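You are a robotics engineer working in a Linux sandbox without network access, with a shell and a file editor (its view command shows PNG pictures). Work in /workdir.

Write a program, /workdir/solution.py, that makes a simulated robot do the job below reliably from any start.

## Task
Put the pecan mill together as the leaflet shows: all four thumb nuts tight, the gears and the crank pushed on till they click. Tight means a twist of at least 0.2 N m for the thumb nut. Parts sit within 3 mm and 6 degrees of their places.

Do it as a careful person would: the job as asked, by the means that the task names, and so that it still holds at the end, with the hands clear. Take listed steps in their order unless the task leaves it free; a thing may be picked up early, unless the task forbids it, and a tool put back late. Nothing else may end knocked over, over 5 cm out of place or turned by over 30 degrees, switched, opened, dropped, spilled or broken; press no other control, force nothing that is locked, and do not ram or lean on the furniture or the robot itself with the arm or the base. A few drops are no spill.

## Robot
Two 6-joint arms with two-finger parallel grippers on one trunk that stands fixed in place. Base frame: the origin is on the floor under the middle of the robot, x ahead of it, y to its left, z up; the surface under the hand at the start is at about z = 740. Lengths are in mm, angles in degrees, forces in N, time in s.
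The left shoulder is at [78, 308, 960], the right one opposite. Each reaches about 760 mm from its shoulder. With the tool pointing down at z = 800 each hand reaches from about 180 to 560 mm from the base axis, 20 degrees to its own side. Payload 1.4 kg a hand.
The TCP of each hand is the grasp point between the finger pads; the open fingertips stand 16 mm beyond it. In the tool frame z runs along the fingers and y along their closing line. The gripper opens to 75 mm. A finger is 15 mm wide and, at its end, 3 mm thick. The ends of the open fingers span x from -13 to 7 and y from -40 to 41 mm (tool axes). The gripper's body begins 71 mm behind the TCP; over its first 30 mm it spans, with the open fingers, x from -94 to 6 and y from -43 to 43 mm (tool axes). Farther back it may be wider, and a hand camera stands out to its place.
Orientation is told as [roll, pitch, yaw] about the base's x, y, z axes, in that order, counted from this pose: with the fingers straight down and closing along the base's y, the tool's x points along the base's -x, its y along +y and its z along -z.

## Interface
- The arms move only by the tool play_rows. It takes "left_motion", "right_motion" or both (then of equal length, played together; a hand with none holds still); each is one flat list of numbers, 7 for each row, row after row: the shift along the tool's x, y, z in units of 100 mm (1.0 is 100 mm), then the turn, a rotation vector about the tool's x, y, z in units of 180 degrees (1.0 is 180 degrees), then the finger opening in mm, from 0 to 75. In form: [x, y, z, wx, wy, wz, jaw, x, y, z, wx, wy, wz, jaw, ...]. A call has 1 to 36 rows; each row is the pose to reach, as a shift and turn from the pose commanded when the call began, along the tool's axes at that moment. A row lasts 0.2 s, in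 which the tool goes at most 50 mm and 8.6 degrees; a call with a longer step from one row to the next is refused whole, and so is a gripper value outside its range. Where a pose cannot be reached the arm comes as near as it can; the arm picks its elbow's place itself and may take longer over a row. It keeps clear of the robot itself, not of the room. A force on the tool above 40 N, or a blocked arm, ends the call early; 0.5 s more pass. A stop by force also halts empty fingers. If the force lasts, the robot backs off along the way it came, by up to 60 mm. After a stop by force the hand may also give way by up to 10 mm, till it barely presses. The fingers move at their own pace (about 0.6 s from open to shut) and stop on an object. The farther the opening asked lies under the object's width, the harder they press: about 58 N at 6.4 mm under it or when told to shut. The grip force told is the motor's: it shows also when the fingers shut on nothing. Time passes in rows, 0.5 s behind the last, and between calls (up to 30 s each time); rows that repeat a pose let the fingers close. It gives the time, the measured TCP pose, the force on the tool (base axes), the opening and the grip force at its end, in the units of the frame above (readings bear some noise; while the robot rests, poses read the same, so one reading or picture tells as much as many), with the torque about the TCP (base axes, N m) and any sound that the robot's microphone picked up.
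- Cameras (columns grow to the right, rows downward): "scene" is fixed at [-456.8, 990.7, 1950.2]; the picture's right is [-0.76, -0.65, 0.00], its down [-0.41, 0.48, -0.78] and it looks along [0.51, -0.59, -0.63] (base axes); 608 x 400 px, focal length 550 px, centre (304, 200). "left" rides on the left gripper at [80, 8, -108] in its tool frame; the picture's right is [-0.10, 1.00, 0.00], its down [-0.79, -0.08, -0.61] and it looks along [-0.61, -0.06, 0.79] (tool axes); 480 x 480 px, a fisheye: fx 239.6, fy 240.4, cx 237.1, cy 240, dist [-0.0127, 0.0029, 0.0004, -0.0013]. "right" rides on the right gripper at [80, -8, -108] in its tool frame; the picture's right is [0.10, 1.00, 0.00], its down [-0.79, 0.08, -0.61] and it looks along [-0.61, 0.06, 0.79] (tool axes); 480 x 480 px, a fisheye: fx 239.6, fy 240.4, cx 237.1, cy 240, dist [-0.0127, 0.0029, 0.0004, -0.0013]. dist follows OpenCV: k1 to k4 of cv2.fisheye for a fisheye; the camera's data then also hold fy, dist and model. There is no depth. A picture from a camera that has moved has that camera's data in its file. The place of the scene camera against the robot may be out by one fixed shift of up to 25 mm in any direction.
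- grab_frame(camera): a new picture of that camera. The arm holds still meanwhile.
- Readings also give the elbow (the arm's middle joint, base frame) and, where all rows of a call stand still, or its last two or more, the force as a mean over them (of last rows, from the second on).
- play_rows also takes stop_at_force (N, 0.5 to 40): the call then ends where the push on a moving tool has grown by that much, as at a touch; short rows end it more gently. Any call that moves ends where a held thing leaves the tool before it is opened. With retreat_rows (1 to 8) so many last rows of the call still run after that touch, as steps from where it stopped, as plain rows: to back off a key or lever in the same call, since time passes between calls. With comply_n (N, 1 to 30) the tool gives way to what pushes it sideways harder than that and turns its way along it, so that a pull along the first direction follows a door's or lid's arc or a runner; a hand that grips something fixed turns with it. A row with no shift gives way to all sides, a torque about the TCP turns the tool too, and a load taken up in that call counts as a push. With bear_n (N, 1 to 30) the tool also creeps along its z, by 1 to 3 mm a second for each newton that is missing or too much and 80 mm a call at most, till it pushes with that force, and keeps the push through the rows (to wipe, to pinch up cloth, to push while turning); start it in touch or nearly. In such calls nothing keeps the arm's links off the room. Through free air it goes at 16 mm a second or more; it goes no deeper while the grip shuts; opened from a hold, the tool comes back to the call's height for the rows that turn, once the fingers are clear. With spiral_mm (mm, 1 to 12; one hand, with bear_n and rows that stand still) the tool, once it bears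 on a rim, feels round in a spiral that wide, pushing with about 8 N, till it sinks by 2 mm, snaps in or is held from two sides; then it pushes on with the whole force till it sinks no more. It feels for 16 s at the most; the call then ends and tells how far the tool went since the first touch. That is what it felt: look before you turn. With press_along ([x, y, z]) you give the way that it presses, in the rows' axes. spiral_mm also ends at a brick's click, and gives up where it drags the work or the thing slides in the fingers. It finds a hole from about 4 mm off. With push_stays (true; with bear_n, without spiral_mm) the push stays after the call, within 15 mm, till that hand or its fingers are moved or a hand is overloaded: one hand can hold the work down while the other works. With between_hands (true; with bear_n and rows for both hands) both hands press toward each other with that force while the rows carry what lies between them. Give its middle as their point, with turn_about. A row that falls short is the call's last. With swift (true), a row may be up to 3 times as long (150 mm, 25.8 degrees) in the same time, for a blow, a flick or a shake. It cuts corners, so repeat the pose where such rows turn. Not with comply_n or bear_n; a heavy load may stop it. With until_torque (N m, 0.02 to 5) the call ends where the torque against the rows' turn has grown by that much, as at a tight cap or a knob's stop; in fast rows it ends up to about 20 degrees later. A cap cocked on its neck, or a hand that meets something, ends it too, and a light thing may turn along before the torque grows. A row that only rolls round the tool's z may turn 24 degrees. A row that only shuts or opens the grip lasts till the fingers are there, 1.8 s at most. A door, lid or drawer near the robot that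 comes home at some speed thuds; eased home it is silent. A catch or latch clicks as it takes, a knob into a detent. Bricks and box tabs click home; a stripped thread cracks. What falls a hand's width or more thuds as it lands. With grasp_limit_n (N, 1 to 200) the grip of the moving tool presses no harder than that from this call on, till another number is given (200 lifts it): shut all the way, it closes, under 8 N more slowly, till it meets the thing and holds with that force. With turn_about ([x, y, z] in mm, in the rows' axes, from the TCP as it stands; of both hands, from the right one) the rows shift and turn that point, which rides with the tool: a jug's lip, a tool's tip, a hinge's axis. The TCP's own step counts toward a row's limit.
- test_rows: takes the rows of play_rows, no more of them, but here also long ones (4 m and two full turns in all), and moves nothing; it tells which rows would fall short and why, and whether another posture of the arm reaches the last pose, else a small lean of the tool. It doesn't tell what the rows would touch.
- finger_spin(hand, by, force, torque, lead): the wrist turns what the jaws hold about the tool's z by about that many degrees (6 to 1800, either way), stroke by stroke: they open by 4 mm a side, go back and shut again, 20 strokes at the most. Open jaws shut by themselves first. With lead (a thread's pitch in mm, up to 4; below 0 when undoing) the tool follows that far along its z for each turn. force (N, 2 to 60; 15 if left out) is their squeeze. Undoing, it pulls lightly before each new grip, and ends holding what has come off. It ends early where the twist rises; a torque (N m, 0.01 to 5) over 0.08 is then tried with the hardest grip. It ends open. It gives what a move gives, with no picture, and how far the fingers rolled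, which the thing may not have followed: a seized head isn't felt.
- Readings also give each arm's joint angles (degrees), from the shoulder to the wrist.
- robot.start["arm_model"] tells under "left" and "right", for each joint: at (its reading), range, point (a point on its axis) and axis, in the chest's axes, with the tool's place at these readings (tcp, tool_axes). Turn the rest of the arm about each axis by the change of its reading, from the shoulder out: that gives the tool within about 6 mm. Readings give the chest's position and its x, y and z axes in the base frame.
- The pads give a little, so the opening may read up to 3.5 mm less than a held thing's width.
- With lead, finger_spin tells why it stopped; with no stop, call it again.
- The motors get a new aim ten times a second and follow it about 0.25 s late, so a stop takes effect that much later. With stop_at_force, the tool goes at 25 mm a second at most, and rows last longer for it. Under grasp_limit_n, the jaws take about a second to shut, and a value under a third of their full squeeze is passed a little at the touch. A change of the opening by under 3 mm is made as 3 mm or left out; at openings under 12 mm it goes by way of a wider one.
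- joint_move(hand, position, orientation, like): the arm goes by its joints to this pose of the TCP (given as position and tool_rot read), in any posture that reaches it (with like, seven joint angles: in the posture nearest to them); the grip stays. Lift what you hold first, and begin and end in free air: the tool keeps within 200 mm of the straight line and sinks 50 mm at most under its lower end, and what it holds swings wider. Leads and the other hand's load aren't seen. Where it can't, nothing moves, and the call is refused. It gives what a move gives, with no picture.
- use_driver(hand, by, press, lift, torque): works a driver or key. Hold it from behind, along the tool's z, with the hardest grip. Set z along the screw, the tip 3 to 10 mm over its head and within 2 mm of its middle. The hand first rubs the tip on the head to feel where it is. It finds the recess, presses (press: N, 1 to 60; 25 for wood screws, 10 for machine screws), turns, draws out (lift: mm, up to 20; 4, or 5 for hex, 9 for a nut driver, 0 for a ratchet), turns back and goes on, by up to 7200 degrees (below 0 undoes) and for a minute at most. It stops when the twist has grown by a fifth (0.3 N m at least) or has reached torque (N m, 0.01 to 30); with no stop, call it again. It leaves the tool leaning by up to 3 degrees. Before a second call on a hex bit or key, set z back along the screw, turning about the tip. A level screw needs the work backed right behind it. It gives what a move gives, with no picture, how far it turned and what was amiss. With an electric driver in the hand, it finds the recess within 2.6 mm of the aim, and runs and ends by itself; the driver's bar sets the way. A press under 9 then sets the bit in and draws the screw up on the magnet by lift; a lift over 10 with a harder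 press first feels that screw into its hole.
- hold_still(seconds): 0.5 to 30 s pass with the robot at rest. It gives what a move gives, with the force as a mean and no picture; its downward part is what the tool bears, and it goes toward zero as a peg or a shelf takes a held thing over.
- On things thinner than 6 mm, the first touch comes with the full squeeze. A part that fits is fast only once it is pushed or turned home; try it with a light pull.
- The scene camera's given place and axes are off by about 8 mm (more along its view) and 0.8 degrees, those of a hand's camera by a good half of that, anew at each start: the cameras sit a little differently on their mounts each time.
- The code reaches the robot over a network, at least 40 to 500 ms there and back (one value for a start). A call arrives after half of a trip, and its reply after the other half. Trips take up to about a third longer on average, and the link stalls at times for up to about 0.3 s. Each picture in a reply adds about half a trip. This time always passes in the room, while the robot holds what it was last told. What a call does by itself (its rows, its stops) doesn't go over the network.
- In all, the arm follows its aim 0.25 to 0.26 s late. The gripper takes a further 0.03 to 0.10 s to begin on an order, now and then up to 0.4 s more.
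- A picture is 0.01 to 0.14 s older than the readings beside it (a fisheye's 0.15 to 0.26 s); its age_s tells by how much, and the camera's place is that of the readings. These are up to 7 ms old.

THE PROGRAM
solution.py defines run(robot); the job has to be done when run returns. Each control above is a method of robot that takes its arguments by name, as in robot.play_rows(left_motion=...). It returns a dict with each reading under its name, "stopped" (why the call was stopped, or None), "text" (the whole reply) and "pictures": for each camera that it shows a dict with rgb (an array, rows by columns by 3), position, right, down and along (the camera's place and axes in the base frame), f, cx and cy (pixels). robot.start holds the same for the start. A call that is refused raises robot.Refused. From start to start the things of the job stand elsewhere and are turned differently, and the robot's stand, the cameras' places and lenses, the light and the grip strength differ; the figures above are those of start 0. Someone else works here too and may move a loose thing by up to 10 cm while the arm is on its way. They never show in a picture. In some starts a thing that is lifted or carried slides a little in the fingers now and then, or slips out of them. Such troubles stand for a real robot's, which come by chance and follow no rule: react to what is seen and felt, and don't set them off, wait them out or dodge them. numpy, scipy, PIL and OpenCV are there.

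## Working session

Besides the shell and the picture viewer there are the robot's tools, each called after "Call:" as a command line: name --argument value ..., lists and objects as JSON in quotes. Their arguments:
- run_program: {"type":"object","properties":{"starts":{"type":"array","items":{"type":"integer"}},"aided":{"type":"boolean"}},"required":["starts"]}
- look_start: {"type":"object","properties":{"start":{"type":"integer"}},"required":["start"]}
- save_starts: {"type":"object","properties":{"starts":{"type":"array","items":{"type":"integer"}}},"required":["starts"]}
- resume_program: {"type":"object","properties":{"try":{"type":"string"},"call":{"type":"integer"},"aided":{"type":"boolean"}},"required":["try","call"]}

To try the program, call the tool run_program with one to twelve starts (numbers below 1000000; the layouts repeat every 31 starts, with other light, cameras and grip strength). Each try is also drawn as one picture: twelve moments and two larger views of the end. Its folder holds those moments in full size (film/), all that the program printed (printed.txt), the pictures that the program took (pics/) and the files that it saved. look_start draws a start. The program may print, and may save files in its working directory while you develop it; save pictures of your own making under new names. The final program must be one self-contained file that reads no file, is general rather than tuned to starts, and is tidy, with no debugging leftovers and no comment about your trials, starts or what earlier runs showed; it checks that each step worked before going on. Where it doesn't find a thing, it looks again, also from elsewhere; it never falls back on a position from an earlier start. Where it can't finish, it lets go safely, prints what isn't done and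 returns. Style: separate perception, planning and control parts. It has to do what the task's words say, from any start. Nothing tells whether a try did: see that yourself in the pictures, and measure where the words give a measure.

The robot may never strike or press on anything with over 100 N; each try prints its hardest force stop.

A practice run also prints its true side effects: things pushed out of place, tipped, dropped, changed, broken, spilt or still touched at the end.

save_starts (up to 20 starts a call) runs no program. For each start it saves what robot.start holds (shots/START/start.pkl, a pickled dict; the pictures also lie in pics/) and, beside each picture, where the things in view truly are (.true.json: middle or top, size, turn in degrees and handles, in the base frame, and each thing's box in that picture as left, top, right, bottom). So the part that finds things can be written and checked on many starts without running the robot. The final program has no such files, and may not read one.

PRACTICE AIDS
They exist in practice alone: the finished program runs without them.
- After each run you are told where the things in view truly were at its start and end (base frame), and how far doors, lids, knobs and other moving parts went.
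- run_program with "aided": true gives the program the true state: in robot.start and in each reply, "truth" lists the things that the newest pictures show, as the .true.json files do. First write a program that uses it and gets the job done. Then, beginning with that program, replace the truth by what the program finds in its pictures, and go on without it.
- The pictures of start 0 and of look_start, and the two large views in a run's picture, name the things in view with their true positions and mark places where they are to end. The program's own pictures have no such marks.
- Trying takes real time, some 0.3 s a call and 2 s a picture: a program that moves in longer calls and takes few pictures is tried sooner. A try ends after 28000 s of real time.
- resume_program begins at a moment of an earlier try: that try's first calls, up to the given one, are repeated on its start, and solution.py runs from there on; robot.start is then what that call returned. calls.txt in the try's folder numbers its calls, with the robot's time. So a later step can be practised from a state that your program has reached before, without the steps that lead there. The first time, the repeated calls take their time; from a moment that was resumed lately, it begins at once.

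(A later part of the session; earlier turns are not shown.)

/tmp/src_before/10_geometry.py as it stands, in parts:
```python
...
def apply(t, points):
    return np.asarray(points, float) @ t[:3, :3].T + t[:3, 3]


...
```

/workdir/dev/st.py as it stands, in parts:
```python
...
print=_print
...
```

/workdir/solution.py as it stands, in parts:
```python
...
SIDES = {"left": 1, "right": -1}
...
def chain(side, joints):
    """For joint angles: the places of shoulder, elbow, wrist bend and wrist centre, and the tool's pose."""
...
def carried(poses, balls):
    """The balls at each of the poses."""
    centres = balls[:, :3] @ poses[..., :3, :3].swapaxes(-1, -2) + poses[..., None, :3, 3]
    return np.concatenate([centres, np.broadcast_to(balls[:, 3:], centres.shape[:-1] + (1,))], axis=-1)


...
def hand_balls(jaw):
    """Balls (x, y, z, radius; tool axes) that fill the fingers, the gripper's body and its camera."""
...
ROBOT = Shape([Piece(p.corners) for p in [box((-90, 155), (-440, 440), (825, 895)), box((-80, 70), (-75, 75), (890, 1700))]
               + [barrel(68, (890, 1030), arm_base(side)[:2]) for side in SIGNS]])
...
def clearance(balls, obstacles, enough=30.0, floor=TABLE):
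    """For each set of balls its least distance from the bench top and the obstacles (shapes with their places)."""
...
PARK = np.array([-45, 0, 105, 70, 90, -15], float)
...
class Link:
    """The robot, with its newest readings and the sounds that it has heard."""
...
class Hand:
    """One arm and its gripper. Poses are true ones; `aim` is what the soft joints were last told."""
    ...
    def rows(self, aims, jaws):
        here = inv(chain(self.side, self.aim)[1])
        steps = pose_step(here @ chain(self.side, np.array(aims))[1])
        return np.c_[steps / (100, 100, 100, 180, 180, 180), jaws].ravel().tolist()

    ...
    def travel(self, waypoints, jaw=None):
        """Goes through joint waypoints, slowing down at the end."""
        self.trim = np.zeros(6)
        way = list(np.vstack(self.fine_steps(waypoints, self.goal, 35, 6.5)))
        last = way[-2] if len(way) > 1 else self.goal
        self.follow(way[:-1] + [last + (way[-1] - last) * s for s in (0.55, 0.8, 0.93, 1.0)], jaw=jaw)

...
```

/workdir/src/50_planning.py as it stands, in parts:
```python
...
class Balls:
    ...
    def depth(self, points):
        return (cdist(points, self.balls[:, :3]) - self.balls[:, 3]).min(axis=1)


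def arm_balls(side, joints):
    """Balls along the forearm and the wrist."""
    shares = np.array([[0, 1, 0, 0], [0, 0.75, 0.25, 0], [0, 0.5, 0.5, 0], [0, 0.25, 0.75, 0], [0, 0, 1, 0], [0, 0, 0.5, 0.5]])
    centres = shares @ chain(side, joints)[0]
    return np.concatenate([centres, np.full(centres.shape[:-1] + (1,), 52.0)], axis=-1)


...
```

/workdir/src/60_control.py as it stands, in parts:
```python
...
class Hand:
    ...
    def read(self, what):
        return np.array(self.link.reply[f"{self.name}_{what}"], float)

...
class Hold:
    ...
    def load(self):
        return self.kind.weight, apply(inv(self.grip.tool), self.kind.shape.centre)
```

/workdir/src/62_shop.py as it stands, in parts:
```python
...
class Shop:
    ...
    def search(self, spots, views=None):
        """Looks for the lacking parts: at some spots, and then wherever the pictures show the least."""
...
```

```bash
cd /workdir; cat src/66_fitting*
```

```text
# ---------------------------------------------------------------- control: work on the mill

DRAG_FORCE, DRAG_RADIUS = 9.0, 0.075  # the frame's friction on the bench (N), and how far from its middle that acts (m)


def grasp_mill(shop, hand, tool, jaw):
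    """Shuts a hand on the mill at a pose in its axes. Gives the mill's place as that hand sees it."""
    shop.go(hand, shop.bench.mill @ tool @ shift(z=-50), jaw)
    planned = shop.bench.mill
    mill = shop.look_at_mill(hand, hand.look())
    if gap(planned, mill)[0] > 15:
        raise Trouble("the mill stands a little elsewhere")
    hand.glide(mill @ tool, pace=3)
    hand.grip(0)
    if hand.width < 0.6:
        raise Trouble("the fingers have missed the mill")
    return mill


def release_mill(hand, jaw):
    hand.relax()
    hand.grip(jaw)
    hand.withdraw()


def drag(shop, way):
    """Slides the frame along a way, or along as much of it as one grip allows."""
    bench = shop.bench
    arm, grip, count = plan_drag(shop.arms, way, bench.obstacles()[:1] + bench.things()[1:] + bench.clutter)
    if not arm:
        arm, grip, count = plan_drag(shop.arms, way, bench.obstacles()[:1] + bench.things()[1:])
    if not arm:
        raise Trouble("no hand can move the mill")
    log("drag", arm.side, grip.width, count, len(way), "to", way[count - 1][:2, 3].round(), round(yaw_of(way[count - 1])))  #D
    hand = shop.call(arm)
    held = inv(upright(grasp_mill(shop, hand, grip.tool, grip.width + 18))) @ hand.tool
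    places = [blend(a, b, share) for a, b in zip(way, way[1:count]) for share in (0.5, 1)]
    extra = np.zeros(3)
    try:
        for here, there in zip([way[0]] + places, places + places[-1:]):
            if here is not there:
                step, angle = (there - here)[:3, 3] / 1000, np.radians(wrap(yaw_of(there) - yaw_of(here)))
                rate = np.hypot(np.linalg.norm(step), DRAG_RADIUS * angle) + 1e-6
                force = DRAG_FORCE * step / rate
                torque = DRAG_FORCE * DRAG_RADIUS ** 2 * angle / rate + np.cross(-there[:3, :3] @ held[:3, 3] / 1000, force)[2]
            hand.lean(there @ held, force + np.r_[extra[:2], 4.0], (torque + extra[2]) * Z)
            miss = np.r_[(there @ held - hand.tool)[:2, 3], wrap(yaw_of(there) - yaw_of(hand.tool @ inv(held)))]
            extra = np.clip(0.95 * extra + miss * (0.15, 0.15, 0.06), (-12, -12, -1.2), (12, 12, 1.2))
            log("  drag", miss, extra, hand.read("force"), hand.width, true_mill_now(shop))  #D
            if np.linalg.norm(miss[:2]) > 60:
                raise Trouble("the mill does not follow the hand")
    finally:
        bench.mill = upright(hand.tool @ inv(held))
        release_mill(hand, grip.width + 18)
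    bench.mill = upright(shop.look_at_mill(hand, hand.look(), 8, 3))


def stand_mill(shop):
    """Stands the frame where the hands reach all its seats, and clears the room round it."""
    bench, goal = shop.bench, None
    for _ in range(12):
        if holder(shop):
            set_aside(shop, holder(shop), bench.mill, footprint((LANE, bench.mill)))
        shove = plan_shove(shop.arms, bench, goal)
        if not shove:
            raise Trouble("there is no place for the mill within reach")
        goal = shove.way[-1]
        log("shove", goal[:2, 3].round(), round(yaw_of(goal)), len(shove.way), [p.kind.name for p in shove.in_the_way])  #D
        for part in dict.fromkeys(shove.in_the_way + stranded(shop.arms, bench, goal)):
            if not move_aside(shop, part, goal, shove.kept_free) and part in shove.in_the_way:
                bench.fixed.append(part)
        if any(part in bench.fixed for part in shove.in_the_way):
            goal = None
        elif sum(gap(bench.mill, goal)) > 0.1:
            drag(shop, shove.way)
        else:
            return
    raise Trouble("the mill does not come to its place")


def circle_about(hand, place, out, force, radius, twist, phase):
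    """Feels round in a spiral with a held part, pressing lightly and twisting it to and fro."""
    across = unit(np.cross(out, (0.3, 0.5, 0.8)))
    shares = np.linspace(0, 1, 35)[1:]
    radii = np.sqrt(shares) * np.minimum(1, 17 * (1 - shares))
    places = [pose(place[:3, 3] + radius * r * turn(out, angle) @ across, turn(out, twist * r * np.sin(np.radians(1.7 * angle))) @ place[:3, :3])
              for r, angle in zip(radii, 1080 * shares + phase)]
    hand.follow(hand.arm.joints(np.array(places) @ hand.hold.grip.tool), -force * out)


def feel_in(hand, seat, mill, stop):
    """Lets a held part in along its way, feeling round wherever it catches. Gives how far it stays short."""
    goal, out, grip, misses = mill @ stop, mill[:3, :3] @ seat.out, hand.hold.grip.tool, 0

    def short():
        return out @ (hand.tool @ inv(grip) - goal)[:3, 3]

    for _ in range(30):
        aim = max(short() - 8, -3)
        hand.glide(shift(*aim * out) @ goal @ grip, pace=2.5)
        left = short()
        log("  in", round(aim, 1), round(left, 1), (inv(mill) @ hand.tool @ inv(grip) - stop)[:3, 3])  #D
        if left > max(aim + 4, 2):
            if misses == (3 if left > 5 else 1):
                break
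            circle_about(hand, shift(*left * out) @ goal, out, 1.5 + 0.7 * misses, 4 + 1.5 * misses, seat.twist, 110 * misses)
            log("  seek", misses, round(short(), 1))  #D
            misses = (misses + 1) * (short() > left - 3)
        elif aim == -3:
            break
    return short()


def take_aim(shop, hand):
    """Measures the held part and the mill in one picture, and gives the mill's place."""
    view = hand.look()
    if check_hold(hand, view):
        raise Trouble(f"the {hand.hold.kind.name} has slid in the fingers")
    return shop.look_at_mill(hand, view)


def insert(shop, hand, seat, stop):
    """Brings a held part to its stop. Gives the mill's place as the hand sees it."""
    hold, mill, mouth = hand.hold, shop.bench.mill, seat.lead * seat.out
    log("insert", seat.kind.name, hand.name, "z", (mill @ stop @ hold.grip.tool)[:3, 2])  #D

    def out_by(step):
        return mill @ shift(*step) @ stop @ hold.grip.tool

    shop.go(shop.call(hand.arm), out_by(seat.hover))
    for _ in range(3):
        mill = take_aim(shop, hand)
        hand.arrive(out_by(0.7 * mouth + 0.3 * seat.hover), 0.7 * mill[:3, :3] @ (mouth - seat.hover))
        mill = take_aim(shop, hand)
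        hand.glide(out_by(0.2 * mouth + 0.8 * seat.hover), out_by(mouth), pace=3)
        done = False
        try:
            done = feel_in(hand, seat, mill, stop) < 2
            if not done:
                seen = inv(take_aim(shop, hand)) @ hand.tool @ inv(hold.grip.tool)
                log("  seen short", (seen - stop)[:3, 3])  #D
                done = (seen - stop)[:3, 3] @ seat.out < 2.5
            if done:
                return mill
        finally:
            if not done and has_hold(hand, hold.grip.width):
                hand.glide(out_by(mouth), out_by(seat.hover), pace=3)
    raise Trouble(f"the {seat.kind.name} does not go in")


def confirm(shop, seat, hand=None):
    """Looks whether a part that has been let go sits in its seat: from where a hand is, and else from elsewhere."""
    bench = shop.bench
    stop = bench.seated[seat]

    def sits(view):
        mill = shop.look_at_mill(shop.hand(view.arm), view)
        seen, match = sight_part(view, seat.kind, mill @ stop, bench.things(seat), spread(2, 2, 3, 2, 2, 2))
        log("  confirm", seat.kind.name, round(match, 2), pose_step(inv(mill @ stop) @ seen), true_seat(shop, seat, stop))  #D
        return match > 0.3

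    if not (hand and sits(hand.look()) or any(map(sits, shop.gaze_near((bench.mill @ stop)[:3, 3], 3)))):
        del bench.seated[seat]
        raise PartAstray(Part(seat.kind, bench.mill @ stop))


def put_in(shop, seat):
    """Fetches a part, brings it into its seat and lets it go there."""
    if seat in shop.bench.seated:
        return confirm(shop, seat)
    hand, stop = fetch(shop, seat)
    shop.link.heard = ""
    mill = insert(shop, hand, seat, stop)
    if seat in PRESS_SEATS:
        press_home(shop, hand, mill[:3, :3] @ seat.out)
        stop = shift(*-3 * seat.out) @ stop
    let_go(hand)
    shop.bench.seated[seat] = stop
    hand.withdraw()
    confirm(shop, seat, hand)


def slide_box_home(shop):
    """Takes the catch box by its knob and slides it all the way in."""
    bench = shop.bench
    if BOX_SEAT in bench.seated:
        return confirm(shop, BOX_SEAT)
    if BOX_START not in bench.seated:
        put_in(shop, BOX_START)
    part = Part(BOX, bench.mill @ bench.seated[BOX_START])
    costs = seat_costs(shop.arms, BOX_SEAT, bench.mill, bench.obstacles(BOX_START))
    if costs.min() == np.inf:
        raise Trouble("no hand reaches the catch box's knob")
    side, k = np.unravel_index(costs.argmin(), costs.shape)
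    hand, grip = shop.call(shop.arms[side]), BOX.grips[k]
    pick = Pick(0, hand.arm, grip, part, part.place, grip.width + PICK_SLACK)
    log("knob", hand.name, (part.place @ grip.tool)[:3, 2], (part.place @ grip.tool)[:3, 1])  #D
    close_in(shop, pick, bench_doubt(part.place, 3, 1, 2), -22 * bench.mill[:3, 1], BOX_START)
    try:
        mill = shop.look_at_mill(hand, hand.look())
        left = feel_in(hand, BOX_SEAT, mill, BOX_SEAT.place)
        bench.seated[BOX_START] = shift(y=-left) @ BOX_SEAT.place
    finally:
        let_go(hand)
        hand.withdraw()
    if left > 4:
        raise Trouble("the catch box does not slide home")
    del bench.seated[BOX_START]
    bench.seated[BOX_SEAT] = BOX_SEAT.place
    confirm(shop, BOX_SEAT, hand)


def press_home(shop, hand, out):
    """Pushes a held gear or crank on till it clicks, while the other hand steadies the mill by its hopper."""
    def clicked():
        return "snap" in shop.link.heard or "click" in shop.link.heard

    if clicked():
        return
    bench, helper = shop.bench, shop.other(hand)
    hand.relax()
    hopper = Part(HOPPER, bench.mill @ bench.seated[HOPPER_SEAT])
    braces = picks([helper.arm], hopper, bench.obstacles(HOPPER_SEAT) + [shop.body(hand)])
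    try:
        if braces:
            grasp_mill(shop, helper, inv(bench.mill) @ braces[0].place @ braces[0].grip.tool, braces[0].jaw)
            steady = helper.tool
        home = shift(*-3 * out) @ hand.tool
        for force in range(8, 36 if braces else 18, 4):
            if braces and force % 8 == 0:
                helper.lean(steady, 0.45 * (force + 4) * out - 14 * Z)
            hand.lean(home, -force * out)
            log("  press", force, bool(braces), (hand.tool - home)[:3, 3], hand.read("force"), (helper.tool - steady)[:3, 3] if braces else "", shop.link.heard)  #D
            if clicked():
                return
        raise Trouble(f"the {hand.hold.kind.name} does not click")
    finally:
        hand.relax()
        if braces:
            release_mill(helper, braces[0].jaw)
            shop.park(helper)


NUT_PITCH, NUT_RISE, TIGHT = 1.1, 7.0, 0.3  # mm a turn; mm from the thread's start to the plate; N m
LIGHT_JAW = 23.5  # holds a nut lightly enough to slip on it when it is snug


class Strokes:
    """Clockwise strokes on a nut: back with open fingers, and forth with shut ones."""

    def __init__(self, hand, seat, mill, sweep):
        self.hand, self.axis, self.tools, self.at, self.turned = hand, mill @ seat.place, mill @ sweep.tools, sweep.entry, 0.0

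    def make(self, first, last, jaw, pause=1):
        """Gives the twist at the stroke's end, or None if the fingers have slipped off."""
        rise = max(0.0, NUT_RISE - NUT_PITCH * self.turned / 360)
        way = self.hand.arm.joints(shift(z=rise) @ self.tools)
        back = [self.at] * pause + list(np.linspace(self.at, first, abs(self.at - first) + 1, dtype=int))
        forth = [first] * pause + list(range(first + 1, last + 1)) + [last] * pause
        try:
            self.hand.follow(way[back + forth], jaw=[SWEEP_JAW] * len(back) + [jaw] * len(forth))
        except Stopped:
            self.at = int(abs(way - self.hand.joints).max(axis=1).argmin())
            return None
        self.at, self.turned = last, self.turned + (jaw < SWEEP_JAW) * (last - first) * SWEEP_STEP
        return self.hand.twist(self.axis)


def screw_down(shop, seat):
    """Runs a nut down its stud and tightens it."""
    bench = shop.bench
    if seat not in bench.seated:
        put_in(shop, seat)
    sweep = plan_sweep(shop.arms, seat, bench.mill, bench.obstacles(seat))
    if not sweep.arm:
        raise Trouble("no hand can turn the thumb nut")
    hand, entry = shop.call(sweep.arm), sweep.tools[sweep.entry]
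    log("screw", hand.name, len(sweep.tools), "tilt", round(np.degrees(np.arccos(-entry[2, 2]))))  #D
    shop.go(hand, bench.mill @ shift(z=SWEEP_HOVER) @ entry, SWEEP_JAW)
    mill = shop.look_at_mill(hand, hand.look())
    hand.arrive(mill @ shift(z=NUT_RISE + 13) @ entry, -8 * Z)
    mill = shop.look_at_mill(hand, hand.look())
    hand.glide(mill @ shift(z=NUT_RISE) @ entry, pace=2.5)
    strokes, count = Strokes(hand, seat, mill, sweep), len(sweep.tools)
    long, short = (0, count - 1), (count // 2 - 1, count // 2 + 1)
    try:
        idle = {stretch_: strokes.make(*stretch_, SWEEP_JAW) or 0.0 for stretch_ in (short, long)}
        snug, firm = False, 0
        while firm < 2:
            if strokes.turned > 11 * 360:
                raise Trouble("the thumb nut does not come tight")
            twist = strokes.make(*short, 0, 3) if snug else strokes.make(*long, LIGHT_JAW)
            if snug and hand.width < 19:
                raise Trouble("the thumb nut is not between the fingers")
            rise = np.inf if twist is None else twist - idle[short if snug else long]
            log("  stroke", "hard" * int(snug), round(strokes.turned / 360, 1), round(rise, 2), "w", hand.width, pose_step(inv(hand.arm.tool(hand.goal)) @ hand.tool), shop.link.heard, true_nut(shop, seat) if snug else "")  #D
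            firm, snug = firm + (snug and TIGHT < rise < np.inf), rise > 0.12
    finally:
        hand.relax()
        hand.grip(SWEEP_JAW)
        hand.glide(mill @ sweep.tools[strokes.at], *(mill @ sweep.tools[np.linspace(strokes.at, sweep.entry, 6).round().astype(int)]),
                   mill @ shift(z=SWEEP_HOVER) @ entry, pace=8)
    bench.seated[seat] = seat.place
    confirm(shop, seat, hand)
```

```bash
cd /workdir; ls runs | tail -14; d=$(ls -d runs/034_start101*); grep -n "drag\|TROUBLE\|shove" $d/log.txt | cut -c1-170 | head -40; echo; grep -h "confirm catch" runs/034*/log.txt | cut -c1-160
```

```text
033_start97
033_start98
034_start100
034_start101
034_start102
034_start103
034_start104
034_start105
034_start106
034_start95
034_start96
034_start97
034_start98
034_start99
4:  128 shove [460.0 75.0] -75 12 [crank brass gear]
21:  230 drag 1 6 12 12 to [460.0 75.0] -75
23:  244   drag [-3.1 1.6 0.9] [-0.5 0.2 0.1] [11.5 1.1 -1.7] 6.0 [[[639.0 110.0 825.0] -81.0 0]]
24:  246   drag [-7.4 -0.9 0.5] [-1.6 0.1 0.1] [12.1 1.2 -1.0] 6.0 [[[637.0 111.0 826.0] -80.0 1]]
25:  249   drag [-8.3 -4.7 -1.1] [-2.7 -0.6 0.0] [11.0 2.8 -4.3] 6.0 [[[631.0 113.0 826.0] -78.0 2]]
26:  252   drag [-10.2 -5.8 -1.1] [-4.1 -1.5 -0.1] [13.4 3.6 -3.0] 6.0 [[[626.0 112.0 827.0] -78.0 2]]
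27:  255   drag [-7.6 -5.7 -1.1] [-5.0 -2.2 -0.1] [13.8 4.7 -2.5] 6.0 [[[616.0 111.0 829.0] -77.0 4]]
28:  258   drag [-6.5 -5.7 -1.2] [-5.8 -3.0 -0.2] [12.0 5.6 0.7] 6.0 [[[607.0 110.0 830.0] -77.0 5]]
29:  260   drag [-5.7 -4.8 -1.3] [-6.3 -3.5 -0.3] [12.4 6.4 0.2] 6.0 [[[599.0 108.0 831.0] -77.0 6]]
30:  263   drag [-7.1 -4.8 -1.3] [-7.1 -4.1 -0.3] [11.6 7.5 0.3] 6.0 [[[593.0 107.0 833.0] -76.0 7]]
31:  266   drag [-4.8 -2.9 -0.6] [-7.5 -4.3 -0.3] [12.6 7.1 0.3] 6.0 [[[584.0 103.0 835.0] -77.0 9]]
32:  268   drag [-7.5 -3.7 -0.7] [-8.2 -4.7 -0.4] [13.3 7.7 1.2] 6.0 [[[579.0 103.0 836.0] -76.0 11]]
33:  271   drag [-8.0 -3.3 -0.5] [-9.0 -4.9 -0.4] [12.2 8.4 2.6] 6.0 [[[574.0 101.0 839.0] -76.0 14]]
34:  274   drag [-5.9 -2.4 -0.5] [-9.4 -5.1 -0.4] [11.4 9.0 5.1] 6.0 [[[566.0 100.0 842.0] -76.0 18]]
35:  277   drag [-4.5 -1.8 -0.0] [-9.6 -5.1 -0.4] [9.9 9.6 7.5] 6.0 [[[560.0 98.0 845.0] -76.0 22]]
36:  280   drag [-5.0 -1.9 0.0] [-9.9 -5.1 -0.3] [10.4 9.2 6.7] 6.0 [[[554.0 97.0 847.0] -76.0 25]]
37:  282   drag [-5.8 -2.0 0.1] [-10.3 -5.2 -0.3] [9.6 10.0 7.1] 6.0 [[[549.0 95.0 848.0] -76.0 28]]
38:  285   drag [-8.2 -2.1 -0.2] [-11.0 -5.2 -0.3] [10.0 9.7 7.3] 6.0 [[[545.0 94.0 849.0] -76.0 30]]
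39:  288   drag [-7.1 -1.8 -0.3] [-11.5 -5.2 -0.3] [9.3 8.2 7.4] 6.0 [[[538.0 93.0 849.0] -75.0 33]]
40:  291   drag [-5.9 -0.9 -0.1] [-11.8 -5.1 -0.3] [7.7 9.8 7.8] 6.0 [[[532.0 91.0 850.0] -75.0 36]]
41:  294   drag [-1.3 0.7 -0.2] [-11.4 -4.7 -0.3] [7.2 8.0 8.2] 6.0 [[[524.0 89.0 850.0] -75.0 40]]
42:  296   drag [-0.2 1.0 0.1] [-10.9 -4.3 -0.3] [5.7 7.9 10.4] 6.0 [[[518.0 88.0 850.0] -75.0 43]]
44:  306 TROUBLE the left arm stopped: stopped in row 6 (left hand): the arm was blocked; the commanded pose is now the measured one @stand_mill>drag>lean>play
45:  308 shove [460.0 75.0] -75 3 []
46:  308 drag 1 6 3 3 to [460.0 75.0] -75
48:  324 TROUBLE the mill is not where it was @stand_mill>drag>grasp_mill>look_at_mill
49:  476 shove [460.0 75.0] -75 9 []
50:  476 drag 1 6 9 9 to [460.0 75.0] -75
52:  516   drag [-3.5 0.7 0.9] [-0.5 0.1 0.1] [13.0 2.5 -0.6] 6.0 [[[593.0 107.0 825.0] -75.0 0]]
53:  518   drag [-9.0 -1.1 0.8] [-1.9 -0.1 0.1] [12.6 2.6 0.5] 6.0 [[[591.0 107.0 826.0] -75.0 2]]
54:  521   drag [-9.4 -3.0 -0.3] [-3.2 -0.5 0.1] [12.9 3.7 -1.6] 6.0 [[[584.0 107.0 826.0] -74.0 2]]
55:  524   drag [-6.6 -4.1 -1.1] [-4.0 -1.1 0.0] [13.2 4.5 -1.6] 6.0 [[[573.0 106.0 826.0] -73.0 1]]
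56:  527   drag [-3.6 -4.0 -1.7] [-4.3 -1.6 -0.1] [13.1 5.8 -0.8] 6.0 [[[561.0 105.0 826.0] -73.0 2]]
57:  529   drag [-2.8 -4.3 -1.5] [-4.5 -2.2 -0.2] [11.4 8.2 -1.1] 6.0 [[[552.0 102.0 826.0] -73.0 2]]
58:  532   drag [-2.3 -4.3 -1.6] [-4.7 -2.7 -0.3] [11.6 6.7 -1.1] 6.0 [[[542.0 100.0 826.0] -72.0 2]]
59:  535   drag [-0.3 -3.2 -1.2] [-4.5 -3.1 -0.3] [13.4 7.1 -0.7] 6.0 [[[531.0 97.0 826.0] -73.0 1]]
60:  538   drag [1.9 -1.8 -0.9] [-3.9 -3.2 -0.4] [12.9 7.0 -1.4] 6.0 [[[519.0 93.0 825.0] -73.0 1]]
61:  541   drag [1.0 -1.0 -0.4] [-3.6 -3.2 -0.4] [13.0 8.0 -0.2] 6.0 [[[510.0 89.0 825.0] -74.0 0]]
62:  543   drag [0.0 -1.2 -0.1] [-3.4 -3.2 -0.4] [13.1 6.2 -1.5] 6.0 [[[502.0 86.0 825.0] -74.0 0]]
63:  546   drag [-0.1 -0.7 -0.1] [-3.3 -3.1 -0.4] [12.3 8.0 -1.4] 6.0 [[[493.0 83.0 825.0] -74.0 0]]

  434   confirm catch box 1.28 [-0.0 4.5 0.5 0.4 0.3 -1.8] [TRUE [[0.0 -64.0 30.0] -2 0 [748.0 792.0]]]
  474   confirm catch box 1.25 [0.1 0.2 -0.4 0.3 -0.3 1.8] [TRUE [[0.0 -23.0 30.0] 2 0 [748.0 792.0]]]
  656   confirm catch box 1.31 [-0.9 -0.9 1.5 -1.2 -0.1 -0.4] [TRUE [[-1.3 -70.2 30.0] -1 0 [748.0 792.0]]]
  628   confirm catch box 0.99 [-1.7 2.7 2.6 -1.0 -0.4 -1.2] [TRUE [[0.2 -66.0 30.0] -2 0 [748.0 792.0]]]
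  669   confirm catch box 1.6 [0.8 0.6 -0.9 0.7 -0.1 0.6] [TRUE [[1.6 -22.0 30.0] 0 0 [748.0 792.0]]]
  425   confirm catch box 1.22 [0.3 0.1 -1.5 -0.8 0.4 0.6] [TRUE [[0.3 -69.0 30.0] 1 0 [748.0 792.0]]]
  454   confirm catch box 0.78 [-1.3 -1.8 -0.4 -1.3 0.8 -0.6] [TRUE [[-1.3 -23.1 30.0] -1 0 [748.0 792.0]]]
  425   confirm catch box 1.07 [-0.2 3.1 0.6 -0.3 0.2 0.4] [TRUE [[-0.3 -65.3 30.0] 1 0 [748.0 792.0]]]
  322   confirm catch box 1.08 [1.9 7.0 1.6 -0.7 -0.5 1.6] [TRUE [[2.0 -61.0 30.0] 1 0 [748.0 792.0]]]
  363   confirm catch box 1.33 [0.1 5.1 -0.5 -0.2 0.3 -0.6] [TRUE [[-0.1 -64.0 30.0] -1 0 [748.0 792.0]]]
  293   confirm catch box 1.03 [1.1 0.9 1.3 -1.1 -0.0 0.2] [TRUE [[0.6 -66.9 30.0] 0 0 [748.0 792.0]]]
  609   confirm catch box 1.13 [1.2 4.4 1.2 -0.7 0.2 -1.0] [TRUE [[1.1 -65.0 30.0] 0 0 [748.0 792.0]]]
  337   confirm catch box 1.12 [1.3 1.2 0.6 -2.9 0.2 -2.4] [TRUE [[0.4 -65.1 30.0] 0 0 [748.0 792.0]]]
  298   confirm catch box 1.29 [1.5 0.4 3.4 -1.1 -0.7 1.6] [TRUE [[-0.3 -66.6 30.0] 1 0 [748.0 792.0]]]
  326   confirm catch box 1.3 [-1.4 -2.7 0.9 -1.3 -0.7 3.5] [TRUE [[0.8 -22.0 30.0] 0 0 [748.0 792.0]]]
```

```bash
cd /workdir; grep -h -A1 "STOP" runs/034*/log.txt | grep -v "^--" | cut -c1-330 | awk '!s[substr($0,7,60)]++' | head -30
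```

```text
  300   STOP left at [32.0 20.6 104.1 23.3 121.3 35.6] rows [35.5 24.7 106.0 36.7 104.4 31.7] [36.1 23.8 107.2 36.2 105.1 32.5] [stops so far: 1 stopped in row 6 (left hand): the arm was blocked; the commanded pose is now the measured one]
  306 TROUBLE the left arm stopped: stopped in row 6 (left hand): the arm was blocked; the commanded pose is now the measured one @stand_mill>drag>lean>play
  690   STOP right at [54.4 38.1 118.5 -18.3 115.2 26.4] rows [54.5 38.1 120.2 -19.1 115.0 26.5] [53.8 38.9 118.6 -18.6 114.5 26.0] [stops so far: 1 stopped in row 5 (right hand): the held thing left the tool; the commanded pose is now the measured one]
  696 TROUBLE the right arm stopped: stopped in row 5 (right hand): the held thing left the tool; the commanded pose is now the measured one @slide_box_home>feel_in>glide>follow>play
  698   STOP right at [59.8 23.4 128.8 -11.8 119.6 31.1] rows [58.7 26.2 127.0 -13.0 118.6 30.2] [60.7 21.4 129.7 -9.9 120.0 31.9] [right hand out of reach, approached as far as the arm can: row 5 (row 5: the arm would meet the robot's body; short by 6.0 mm and 0.0 degrees) stops so far: 1]
  698 TROUBLE the right arm stopped: out of reach @recover>withdraw>glide>follow>play
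  700   STOP right at [59.8 23.4 128.8 -11.7 119.7 31.2] rows [60.5 21.4 129.8 -10.5 120.5 32.1] [62.7 16.6 131.9 -6.7 122.0 34.0] [right hand out of reach, approached as far as the arm can: row 1 (row 1: the arm would meet the robot's body; short by 9.0 mm and 0.0 degrees) stops so far: 1]
  702   STOP right at [59.8 23.3 128.8 -11.7 119.7 31.2] rows [60.4 21.6 129.7 -10.5 120.5 32.0] [62.7 16.6 131.9 -6.6 122.0 34.1] [right hand out of reach, approached as far as the arm can: row 1 (row 1: the arm would meet the robot's body; short by 9.0 mm and 0.0 degrees) stops so far: 1]
  674   STOP right at [56.4 20.4 129.2 13.5 143.2 36.9] rows [55.7 21.0 128.9 11.8 141.5 35.5] [59.1 18.1 128.1 19.2 142.6 40.4] [right hand out of reach, approached as far as the arm can: row 4 (row 4: the arm would meet the robot's body; short by 6.0 mm and 0.0 degrees)]
  675   STOP right at [56.4 20.4 129.2 13.5 143.2 36.9] rows [57.3 19.1 128.6 15.6 143.9 38.4] [61.0 16.6 127.3 23.9 145.1 44.0] [right hand out of reach, approached as far as the arm can: row 1 (row 1: the arm would meet the robot's body; short by 10.0 mm and 1.0 degrees)]
  676   STOP right at [56.4 20.4 129.2 13.6 143.2 36.9] rows [57.5 19.0 128.6 15.9 143.9 38.6] [61.0 16.6 127.3 23.9 145.1 44.0] [right hand out of reach, approached as far as the arm can: row 1 (row 1: the arm would meet the robot's body; short by 10.0 mm and 1.0 degrees)]
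  677   STOP right at [56.4 20.4 129.2 13.6 143.2 36.9] rows [57.3 19.1 128.6 15.6 143.9 38.4] [61.0 16.6 127.2 23.9 145.1 44.1] [right hand out of reach, approached as far as the arm can: row 1 (row 1: the arm would meet the robot's body; short by 10.0 mm and 1.0 degrees)]
  520   STOP left at [14.8 36.2 147.8 -55.3 52.8 20.6] rows [16.0 36.3 147.6 -59.3 55.2 20.9] [15.3 35.0 147.5 -58.4 54.8 20.9] [stopped in row 30 (left hand): the held thing left the tool; the commanded pose is now the measured one]
  526 TROUBLE the left arm stopped: stopped in row 30 (left hand): the held thing left the tool; the commanded pose is now the measured one @slide_box_home>feel_in>circle_about>follow>play
  335   STOP left at [49.2 18.2 135.6 -38.8 142.4 27.6] rows [47.0 6.1 109.9 -10.2 131.0 15.7] [50.6 26.7 143.8 -12.3 136.1 27.9] [left hand out of reach, approached as far as the arm can: row 21 (row 21: the arm would meet the robot's body; short by 5.0 mm and 1.0 degrees)]
  335 TROUBLE the left arm stopped: out of reach @slide_box_home>close_in>go>travel>follow>play
  336   STOP left at [49.2 18.2 135.6 -38.8 142.4 27.6] rows [50.1 16.8 136.6 -37.9 143.5 28.5] [53.7 13.2 139.1 -34.8 146.9 30.8] [left hand out of reach, approached as far as the arm can: row 1 (row 1: the arm would meet the robot's body; short by 8.0 mm and 0.0 degrees)]
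  336 TROUBLE the left arm stopped: out of reach @recover>withdraw>glide>follow>play
  337   STOP left at [49.2 18.2 135.6 -38.8 142.5 27.6] rows [50.1 16.8 136.6 -37.9 143.5 28.5] [53.7 13.2 139.1 -34.8 146.9 30.8] [left hand out of reach, approached as far as the arm can: row 1 (row 1: the arm would meet the robot's body; short by 8.0 mm and 0.0 degrees)]
  338   STOP left at [49.2 18.2 135.6 -38.9 142.6 27.6] rows [50.2 16.6 136.7 -37.8 143.8 28.6] [53.7 13.2 139.1 -34.8 147.0 30.9] [left hand out of reach, approached as far as the arm can: row 1 (row 1: the arm would meet the robot's body; short by 8.0 mm and 0.0 degrees)]
  339   STOP left at [49.2 18.2 135.6 -38.9 142.6 27.6] rows [50.1 16.8 136.6 -38.0 143.7 28.4] [53.7 13.2 139.1 -34.9 147.0 30.8] [left hand out of reach, approached as far as the arm can: row 1 (row 1: the arm would meet the robot's body; short by 9.0 mm and 0.0 degrees)]
  339   STOP left at [49.2 18.2 135.7 -38.9 142.5 27.6] rows [50.1 16.8 136.6 -38.0 143.7 28.4] [53.7 13.2 139.1 -34.9 147.0 30.8] [left hand out of reach, approached as far as the arm can: row 1 (row 1: the arm would meet the robot's body; short by 7.0 mm and 0.0 degrees)]
  342   STOP left at [22.8 21.1 116.9 31.2 131.1 -6.0] rows [49.2 14.4 133.8 -34.0 142.5 27.6] [-45.2 -0.7 104.6 70.5 89.5 -15.4] [stops so far: 1, the hardest at 40 N stopped in row 13 (left hand): the force on the tool passed its limit at 40 N (the readings are from after the stop); the commanded pose is now the measured one]
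  342 TROUBLE the left arm stopped: stopped in row 13 (left hand): the force on the tool passed its limit at 40 N (the readings are from after the stop); the commanded pose is now the measured one @clear_away>park>go>travel>follow>play
  391   STOP right at [67.1 45.8 94.0 21.1 134.9 57.4] rows [65.8 46.2 93.2 18.4 134.4 55.3] [68.1 43.7 94.3 23.0 135.6 58.6] [right hand out of reach, approached as far as the arm can: row 4 (row 4: the arm would meet the robot's body; short by 3.0 mm and 0.0 degrees)]
  392   STOP right at [67.1 45.8 94.0 21.1 134.9 57.4] rows [67.8 44.6 94.0 22.5 135.5 58.5] [70.3 42.3 93.3 27.7 136.2 62.1] [right hand out of reach, approached as far as the arm can: row 1 (row 1: the arm would meet the robot's body; short by 10.0 mm and 1.0 degrees)]
  394   STOP right at [67.2 45.8 93.9 21.1 134.9 57.4] rows [67.9 44.5 94.0 22.8 135.5 58.7] [70.3 42.3 93.3 27.8 136.2 62.1] [right hand out of reach, approached as far as the arm can: row 1 (row 1: the arm would meet the robot's body; short by 10.0 mm and 1.0 degrees)]
  396   STOP right at [67.2 45.8 93.9 21.2 134.9 57.4] rows [67.9 44.6 94.0 22.6 135.5 58.5] [70.3 42.3 93.3 27.8 136.2 62.1] [right hand out of reach, approached as far as the arm can: row 1 (row 1: the arm would meet the robot's body; short by 10.0 mm and 1.0 degrees)]
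   86   STOP left at [33.2 -51.0 148.5 29.1 85.2 -2.9] rows [44.9 -17.5 123.9 41.9 95.9 -99.2] [32.0 -52.2 151.4 31.1 83.6 -5.5] [left hand out of reach, approached as far as the arm can: row 26 (row 26: the arm would meet the robot's body; short by 7.0 mm and 1.0 degrees)]
  126 stock [397.5 44.5] -30 lacking [] [[0.5 0.4 -1.9 1.4 -0.3 0.9 0.2 1.5 0.7 0.0 -0.9 0.1 -0.3 -0.0] [-1.1 -0.1 -1.3 3.0 -0.6 -2.8 0.2 1.4 0.7 0.1 -1.6 0.1 -0.3 -0.1]]
```

```bash
cd /workdir; cat mk.sh; cat dev/ed.py dev/st.py; cat > dev/probe.py <<'EOF'
import re,pickle
def run(robot):
    link=Link(robot); hands=[Hand(link,n) for n in SIDES]
    for h in hands: h.travel([PARK],40)
    rng=np.random.default_rng(int(abs(robot.start['left_position'][0])*10))
    out=[]; h=hands[int(rng.integers(2))*0]
    n=0
    while n<700:
        q=rng.uniform([-60,-70,20,-86,4,-116],[110,100,173,86,176,116])
        T=chain(h.side,q)[1]; p=T[:3,3]
        b=carried(T[None],hand_balls(40))
        if (b[0,:,2]-b[0,:,3]).min()<742 or p[2]>1200 or p[0]<120 or p[0]>480 or T[2,2]>0.4: continue
        if n%3 and p[2]>860: continue
        c=clearance(b,[(ROBOT,np.eye(4))],200,-1e9)[0]
        if c<-10: continue
        n+=1
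        mid=q.copy(); mid[1]-=25; mid[2]-=15
        way=np.vstack([np.linspace(h.aim,mid,13)[1:],np.linspace(mid,q,25)[1:]])
        try: r=robot.test_rows(**{h.name+'_motion':h.rows(way,np.full(36,40.))})
        except robot.Refused as e: out.append((way,'REF '+str(e))); continue
        out.append((way,r['text']))
        if n<3: print(r['text'][:400])
    pickle.dump(out,open('probe.pkl','wb'))
EOF
cat src/*.py | grep -v '  #D$' > solution.py; cat dev/probe.py >> solution.py; python3 -c "import solution"
```

```text
#!/bin/bash
# usage: mk.sh            -> final solution.py (debug lines stripped)
#        mk.sh w 'stmt'   -> dev build with dev/w.py and extra statements
cd /workdir
if [ $# = 0 ]; then (for f in src/*.py; do grep -v '  #D$' $f; echo; echo; done) | python3 -c "import sys;print(sys.stdin.read().rstrip())" > solution.py
else (for f in src/*.py; do cat $f; echo; echo; done; cat dev/$1.py; echo "$2") > solution.py; fi
python3 -m py_compile solution.py
import glob
def ed(old,new,count=1):
    hits=[f for f in glob.glob('/workdir/src/*.py')+['/workdir/dev/w.py'] if old in open(f).read()]
    assert len(hits)==1,(old[:60],hits)
    s=open(hits[0]).read(); assert count==0 or s.count(old)==count,(old[:60],s.count(old))
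    open(hits[0],'w').write(s.replace(old,new))
def fn(name,new,indent=''):
    """replace a whole def/class by name"""
    import re
    pat=re.compile(r'^'+indent+r'(def|class) '+name+r'\b.*?(?=^\s*\n(?:\s*\n)*(?:'+(r' {0,%d}'%len(indent))+r')\S|\Z)',re.S|re.M)
    hits=[f for f in glob.glob('/workdir/src/*.py') if pat.search(open(f).read())]
    assert len(hits)==1,(name,hits)
    s=open(hits[0]).read(); assert len(pat.findall(s))==1,name
    open(hits[0],'w').write(pat.sub(lambda m:new.strip('\n')+'\n' if new.strip() else '',s))
# load a dev state offline:  shop=state('033_start96',2)
import sys,glob,types,os
os.chdir('/workdir')
M=types.ModuleType('solution'); sys.modules['solution']=M
src='\n'.join(open(f).read() for f in sorted(glob.glob('/workdir/src/*.py')))+open('/workdir/dev/w.py').read()
exec(compile(src,'sol','exec'),globals())
def log(*a,**k): print(*[_f(x) for x in a])
def note(*a): pass
print=_print
def state(run,k): return _load(None,glob.glob(f'/workdir/runs/{run}*/state{k:02d}.z')[0])[0]
```

Call:
run_program --starts '[95,96]'

```text
start 95: the program ran to its end; ended at 46 s after 702 calls; force stops 0; side effects: none; picture: runs/035_start95/film.png
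truly, at the start (base frame, mm): mill frame middle [400.0, 46.0, 824.0], turned -29.0 degrees; catch box middle [327.0, 228.0, 762.0], turned -76.0 degrees; white bearing middle [173.0, 321.0, 752.0], turned -68.0 degrees; blue bearing middle [343.0, 502.0, 757.0], turned 9.0 degrees; white bearing middle [204.0, 468.0, 752.0], turned 25.0 degrees; blue bearing middle [545.0, 416.0, 757.0], turned -87.0 degrees; black roller middle [557.0, 313.0, 769.0], turned -120.0 degrees; silver roller middle [516.0, 258.0, 769.0], turned -120.0 degrees; hopper middle [335.0, -174.0, 770.0], turned -97.0 degrees; finger guard middle [307.0, -453.0, 762.0], turned 123.0 degrees; hopper lid middle [483.0, -433.0, 758.0], turned -41.0 degrees; black gear middle [242.0, -328.0, 750.0], turned -174.0 degrees; brass gear middle [342.0, -334.0, 750.0], turned -103.0 degrees; crank middle [190.0, 116.0, 751.0], turned 133.0 degrees; thumb nut middle [226.0, -171.0, 748.0], turned -165.0 degrees; thumb nut middle [243.0, -19.0, 748.0], turned -143.0 degrees
truly, at the end (base frame, mm): mill frame middle [400.0, 46.0, 824.0], turned -29.0 degrees; catch box middle [327.0, 228.0, 762.0], turned -76.0 degrees; white bearing middle [173.0, 321.0, 752.0], turned -68.0 degrees; blue bearing middle [343.0, 502.0, 757.0], turned 9.0 degrees; white bearing middle [204.0, 468.0, 752.0], turned 25.0 degrees; blue bearing middle [545.0, 416.0, 757.0], turned -87.0 degrees; black roller middle [557.0, 313.0, 769.0], turned -120.0 degrees; hopper middle [335.0, -174.0, 770.0], turned -97.0 degrees; finger guard middle [307.0, -453.0, 762.0], turned 123.0 degrees; hopper lid middle [483.0, -433.0, 758.0], turned -41.0 degrees; black gear middle [242.0, -328.0, 750.0], turned -174.0 degrees; brass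 gear middle [342.0, -334.0, 750.0], turned -103.0 degrees; crank middle [190.0, 116.0, 751.0], turned 133.0 degrees; thumb nut middle [226.0, -171.0, 748.0], turned -165.0 degrees; thumb nut middle [243.0, -19.0, 748.0], turned -143.0 degrees; thumb nut middle [218.0, -254.0, 748.0], turned 134.0 degrees
every row is in reach
every row is in reach

start 96: the program ran to its end; ended at 130 s after 702 calls; force stops 0; side effects: none; picture: runs/035_start96/film.png
truly, at the start (base frame, mm): mill frame middle [455.0, 20.0, 824.0], turned -90.0 degrees; catch box middle [343.0, 209.0, 762.0], turned -95.0 degrees; white bearing middle [229.0, 214.0, 752.0], turned -78.0 degrees; blue bearing middle [273.0, 50.0, 757.0], turned -44.0 degrees; white bearing middle [311.0, 116.0, 752.0], turned 179.0 degrees; blue bearing middle [605.0, -31.0, 757.0], turned -165.0 degrees; black roller middle [621.0, 207.0, 769.0], turned -83.0 degrees; silver roller middle [620.0, 139.0, 769.0], turned -83.0 degrees; hopper middle [484.0, -216.0, 770.0], turned -84.0 degrees; finger guard middle [349.0, -438.0, 762.0], turned 10.0 degrees; hopper lid middle [478.0, -435.0, 758.0], turned -168.0 degrees; black gear middle [283.0, -219.0, 750.0], turned -43.0 degrees; brass gear middle [341.0, -343.0, 750.0], turned -104.0 degrees; crank middle [326.0, -54.0, 751.0], turned 123.0 degrees; thumb nut middle [582.0, -133.0, 748.0], turned 173.0 degrees; thumb nut middle [384.0, -182.0, 748.0], turned 93.0 degrees
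truly, at the end (base frame, mm): mill frame middle [455.0, 20.0, 824.0], turned -90.0 degrees; catch box middle [343.0, 209.0, 762.0], turned -95.0 degrees; white bearing middle [229.0, 214.0, 752.0], turned -78.0 degrees; blue bearing middle [273.0, 50.0, 757.0], turned -44.0 degrees; white bearing middle [311.0, 116.0, 752.0], turned 179.0 degrees; blue bearing middle [605.0, -31.0, 757.0], turned -165.0 degrees; black roller middle [621.0, 207.0, 769.0], turned -83.0 degrees; silver roller middle [620.0, 139.0, 769.0], turned -83.0 degrees; hopper middle [484.0, -216.0, 770.0], turned -84.0 degrees; finger guard middle [349.0, -438.0, 762.0], turned 10.0 degrees; hopper lid middle [478.0, -435.0, 758.0], turned -168.0 degrees; black gear middle [283.0, -219.0, 750.0], turned -43.0 degrees; brass gear middle [341.0, -343.0, 750.0], turned -104.0 degrees; crank middle [326.0, -54.0, 751.0], turned 123.0 degrees; thumb nut middle [582.0, -133.0, 748.0], turned 173.0 degrees; thumb nut middle [384.0, -182.0, 748.0], turned 93.0 degrees
every row is in reach
every row is in reach
```

```bash
cd /workdir; cat > dev/pa.py <<'EOF'
exec(open('dev/st.py').read())
import re,collections
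out=sum([pickle.load(open(f,'rb')) for f in glob.glob('runs/035*/probe.pkl')],[])
C=collections.Counter(); B=[]; OK=[]
for way,t in out:
    m=re.search(r'row (\d+): ([^;)]*)',t)
    if not m: C[t[:60]]+=1; OK+=list(way[12::3]) if 'every' in t else []; continue
    C[m.group(2)]+=1
    k=int(m.group(1))-1
    if 'body' in m.group(2) or 'itself' in m.group(2): B.append((way[k],way[k-1]))
    OK+=list(way[12:k:3])
print(C); print([t for w,t in out if 'body' in t][0][:900])
B=np.array(B); OK=np.array(OK); pickle.dump((B,OK),open('data/probe.pkl','wb'))
def cl(q):
    T=chain(1,q)[1]; hb=carried(T,hand_balls(40)); ab=arm_balls(1,q)
    return clearance(hb,[(ROBOT,np.eye(4))],300,-1e9),clearance(ab,[(ROBOT,np.eye(4))],300,-1e9)
h,a=cl(B[:,0]); 
print(len(B),np.histogram(np.minimum(h,a),[-99,-20,-10,0,5,10,15,20,25,30,40,60,999]))
for q,hh,aa in list(zip(B[:,0],h,a)):
    if min(hh,aa)>22: T=chain(1,q)[1]; print(q.round(),round(hh),round(aa),'tcp',T[:3,3].round(),'cam',apply(T,(80,8,-108)).round())
EOF
python3 dev/pa.py | head -70
```

```text
Counter({'every row is in reach': 1222, "the arm would meet the robot's body": 75, 'joint 4 at its end (1 is at the shoulder': 41, "the arm can't take that pose from this posture": 24, 'the arm is stretched': 23, 'the arm would meet the other arm': 7, 'joint 2 at its end (1 is at the shoulder': 6, 'joint 6 at its end (1 is at the shoulder': 2})
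left hand would fall short: row 35, 36 (row 35: the arm would meet the robot's body; short by 7.0 mm and 1.0 degrees; no clear posture reaches the last pose from here; it does with the tool turned by [-3.0, 5.0, -14.0] degrees about the base axes)
75 (array([ 9,  9, 11, 14, 24,  5,  3,  0,  0,  0,  0,  0]), array([-99, -20, -10,   0,   5,  10,  15,  20,  25,  30,  40,  60, 999]))
```

```bash
cd /workdir; cat > dev/pb.py <<'EOF'
exec(open('dev/st.py').read())
B,OK=pickle.load(open('data/probe.pkl','rb'))
def near(side,q):
    T=chain(side,q)[1]; b=np.vstack([carried(T,hand_balls(40)),arm_balls(side,q)]); d=ROBOT.depth(b[:,:3])-b[:,3]; k=d.argmin(); return k-len(b),round(d[k]),b[k].round()
for q in B[:,0]:
    r=near(1,q)
    if r[1]>4: print(q.round(),r)
for s,q in ((1,[49.2,18.2,135.6,-38.8,142.4,27.6]),(1,[22.8,21.1,116.9,31.2,131.1,-6.0]),(1,[33.2,-51.0,148.5,29.1,85.2,-2.9])):
    q=np.array(q); T=chain(s,q)[1]; print('Q',q,near(s,q),T[:3,3],T[:3,2],T[:3,0],chain(s,q)[0].round(),apply(T,(80,8,-108)))
    d=abs(OK-q).max(axis=1); print(OK[np.argsort(d)[:3]].round())
EOF
python3 dev/pb.py; tail -32 runs/034_start105/log.txt | grep -v STOP | cut -c1-200 | head -14
```

```text
[ 50.  53. 133. -74.  78.  88.] (np.int64(-7), 9, array([186., -62., 821.,  22.]))
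[  1.  26. 162. -46. 143.  -9.] (np.int64(-7), 6, array([183., 361., 803.,  22.]))
[ -1.  44. 139.  52.  25.  62.] (np.int64(-29), 10, array([182., 246., 823.,  17.]))
[-52.  37. 140.  -2.  14. -21.] (np.int64(-2), 9, array([214., 501., 929.,  52.]))
[ 18.  17. 145.  24.  34.  40.] (np.int64(-154), 7, array([163., 102., 839.,   1.]))
[ 31.  41. 122.  62.  82. -58.] (np.int64(-97), 15, array([173., 227., 807.,   3.]))
[ -2.  16. 156.  12. 150.  65.] (np.int64(-7), 16, array([174., 301., 787.,  22.]))
[-13.  58. 131.  61. 176. -47.] (np.int64(-32), 11, array([183., 410., 802.,  17.]))
[ 37.  26. 152. -11. 167.  25.] (np.int64(-7), 8, array([185., 265., 802.,  22.]))
[-45.  37. 121.  55. 105.  58.] (np.int64(-68), 9, array([170., 446., 810.,   6.]))
[  2.  57. 118.  76. 120. -47.] (np.int64(-161), 5, array([161., 397., 830.,   1.]))
[  5.  19. 148.  22. 151.  60.] (np.int64(-7), 5, array([182., 290., 805.,  22.]))
[ -2.  15. 156.  19.  42.  45.] (np.int64(-17), 6, array([178., 239., 868.,  17.]))
[ 49.  19. 136.  -2. 106.  79.] (np.int64(-7), 10, array([187.,   0., 852.,  22.]))
[ 17.  45. 121.  58.  39.   7.] (np.int64(-144), 8, array([164., 136., 817.,   1.]))
[ 40.  46. 123.   8.  10.  81.] (np.int64(-154), 8, array([164., -30., 850.,   1.]))
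[ 36.  28. 134.  19.  46.  54.] (np.int64(-94), 12, array([169.,  62., 810.,   3.]))
[64. 60. 51. 65. 61. 70.] (np.int64(-154), 6, array([ 162., -184.,  849.,    1.]))
[ 52.  32. 120.  61. 102. -12.] (np.int64(-20), 7, array([179., 138., 884.,  17.]))
[ 53.  40.  99.  43.  49. 107.] (np.int64(-154), 9, array([ 165., -101.,  843.,    1.]))
[-21.  57. 128.  71.  41.  78.] (np.int64(-29), 8, array([180., 308., 838.,  17.]))
[ 46.  43. 135. -59.  21.  18.] (np.int64(-153), 8, array([164., -72., 826.,   1.]))
[-37.  26. 129.  54.  96.  45.] (np.int64(-114), 12, array([169., 380., 813.,   2.]))
[-17.  30. 148. -26. 143. -15.] (np.int64(-7), 5, array([182., 411., 823.,  22.]))
[ 20.  21. 157.  -4.  45.  78.] (np.int64(-17), 9, array([181., 168., 849.,  17.]))
[  4.  41. 138.  50.  10. -86.] (np.int64(-10), 7, array([175., 252., 805.,  13.]))
[ 61.  71.  57.  23.  27. 113.] (np.int64(-154), 7, array([ 164., -273.,  849.,    1.]))
[ 35.  26. 139.  40. 159.  80.] (np.int64(-7), 7, array([184., 226., 801.,  22.]))
[-36.  29. 122.  58.  95. -49.] (np.int64(-133), 9, array([164., 424., 815.,   1.]))
[-26.  43. 126.  62.  90.  76.] (np.int64(-72), 11, array([172., 349., 811.,   6.]))
[ 52.  71.  63.  68.   6. -25.] (np.int64(-153), 8, array([ 165., -129.,  851.,    1.]))
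[57. 58. 82. 28. 39. 87.] (np.int64(-114), 15, array([ 172., -164.,  808.,    2.]))
[-21.  12. 154.  17. 102. -77.] (np.int64(-20), 7, array([179., 396., 849.,  17.]))
[ -8.  15. 154.  26.  46.  98.] (np.int64(-29), 5, array([177., 282., 843.,  17.]))
Q [ 49.2  18.2 135.6 -38.8 142.4  27.6] (np.int64(-1), 55, array([ 255.,   74., 1002.,   52.])) [425.5  58.8 901.2] [ 1.   0.1 -0.3] [-0.2 -0.2 -1. ] [[  73.  285.  960.]
 [ 127.  222. 1211.]
 [ 233.  100. 1017.]
 [ 277.   49.  986.]] [301.4  43.7 851.4]
[[ 58.  30. 134. -29. 146.  41.]
 [ 58.  27. 132. -29. 146.  41.]
 [ 58.  24. 130. -29. 146.  41.]]
Q [ 22.8  21.1 116.9  31.2 131.1  -6. ] (np.int64(-5), 89, array([ 214.,  235., 1171.,   52.])) [396.2 280.8 863.6] [ 0.4  0.6 -0.7] [-0.9  0.5 -0.1] [[  78.  292.  960.]
 [ 166.  255. 1206.]
 [ 358.  175. 1064.]
 [ 371.  169.  992.]] [286.2 263.4 939.3]
[[ 35.  22. 127.  33. 133. -21.]
 [ 35.  19. 126.  33. 133. -21.]
 [ 35.   7. 118.  33. 133. -21.]]
Q [ 33.2 -51.  148.5  29.1  85.2  -2.9] (np.int64(-8), 9, array([138., 241., 975.,  22.])) [247.5 163.3 975.5] [ 0.6 -0.5 -0.6] [-0.5  0.4 -0.8] [[  77.  289.  960.]
 [ -95.  401. 1126.]
 [ 115.  264. 1154.]
 [ 165.  232. 1110.]] [147.7 253.8 975.3]
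[[ 15. -48. 142.  23.  80.  10.]
 [ 15. -51. 140.  23.  80.  10.]
 [ 15. -54. 138.  23.  80.  10.]]
  293   held 0.69  [-1.3 0.3 0.7 -0.9 0.4 -0.7] w 3.0
  293   mill left 0.63 [2.9 3.6 3.1 0.2 0.0 0.1]
  301   held 0.6  [-1.5 0.3 1.0 -1.2 0.4 -0.9] w 3.0
  301   mill left 0.67 [3.1 3.9 3.2 0.2 -0.1 0.1]
  306   in 40.2 43.7 [-1.6 -43.7 0.0]
  307   in 35.7 36.6 [-1.6 -36.6 0.4]
  308   in 28.6 30.6 [-0.1 -30.6 0.0]
  310   in 22.6 25.8 [-1.5 -25.8 0.6]
  311   in 17.8 20.3 [-1.1 -20.3 0.2]
  312   in 12.3 13.6 [-1.5 -13.6 0.8]
  314   in 5.6 6.4 [-0.8 -6.4 1.0]
  315   in -1.6 1.1 [-0.6 -1.1 0.3]
  316   in -3 -3.5 [1.2 3.5 0.9]
  322   mill left 0.69 [2.9 1.4 2.2 0.1 -0.2 -0.0]
```

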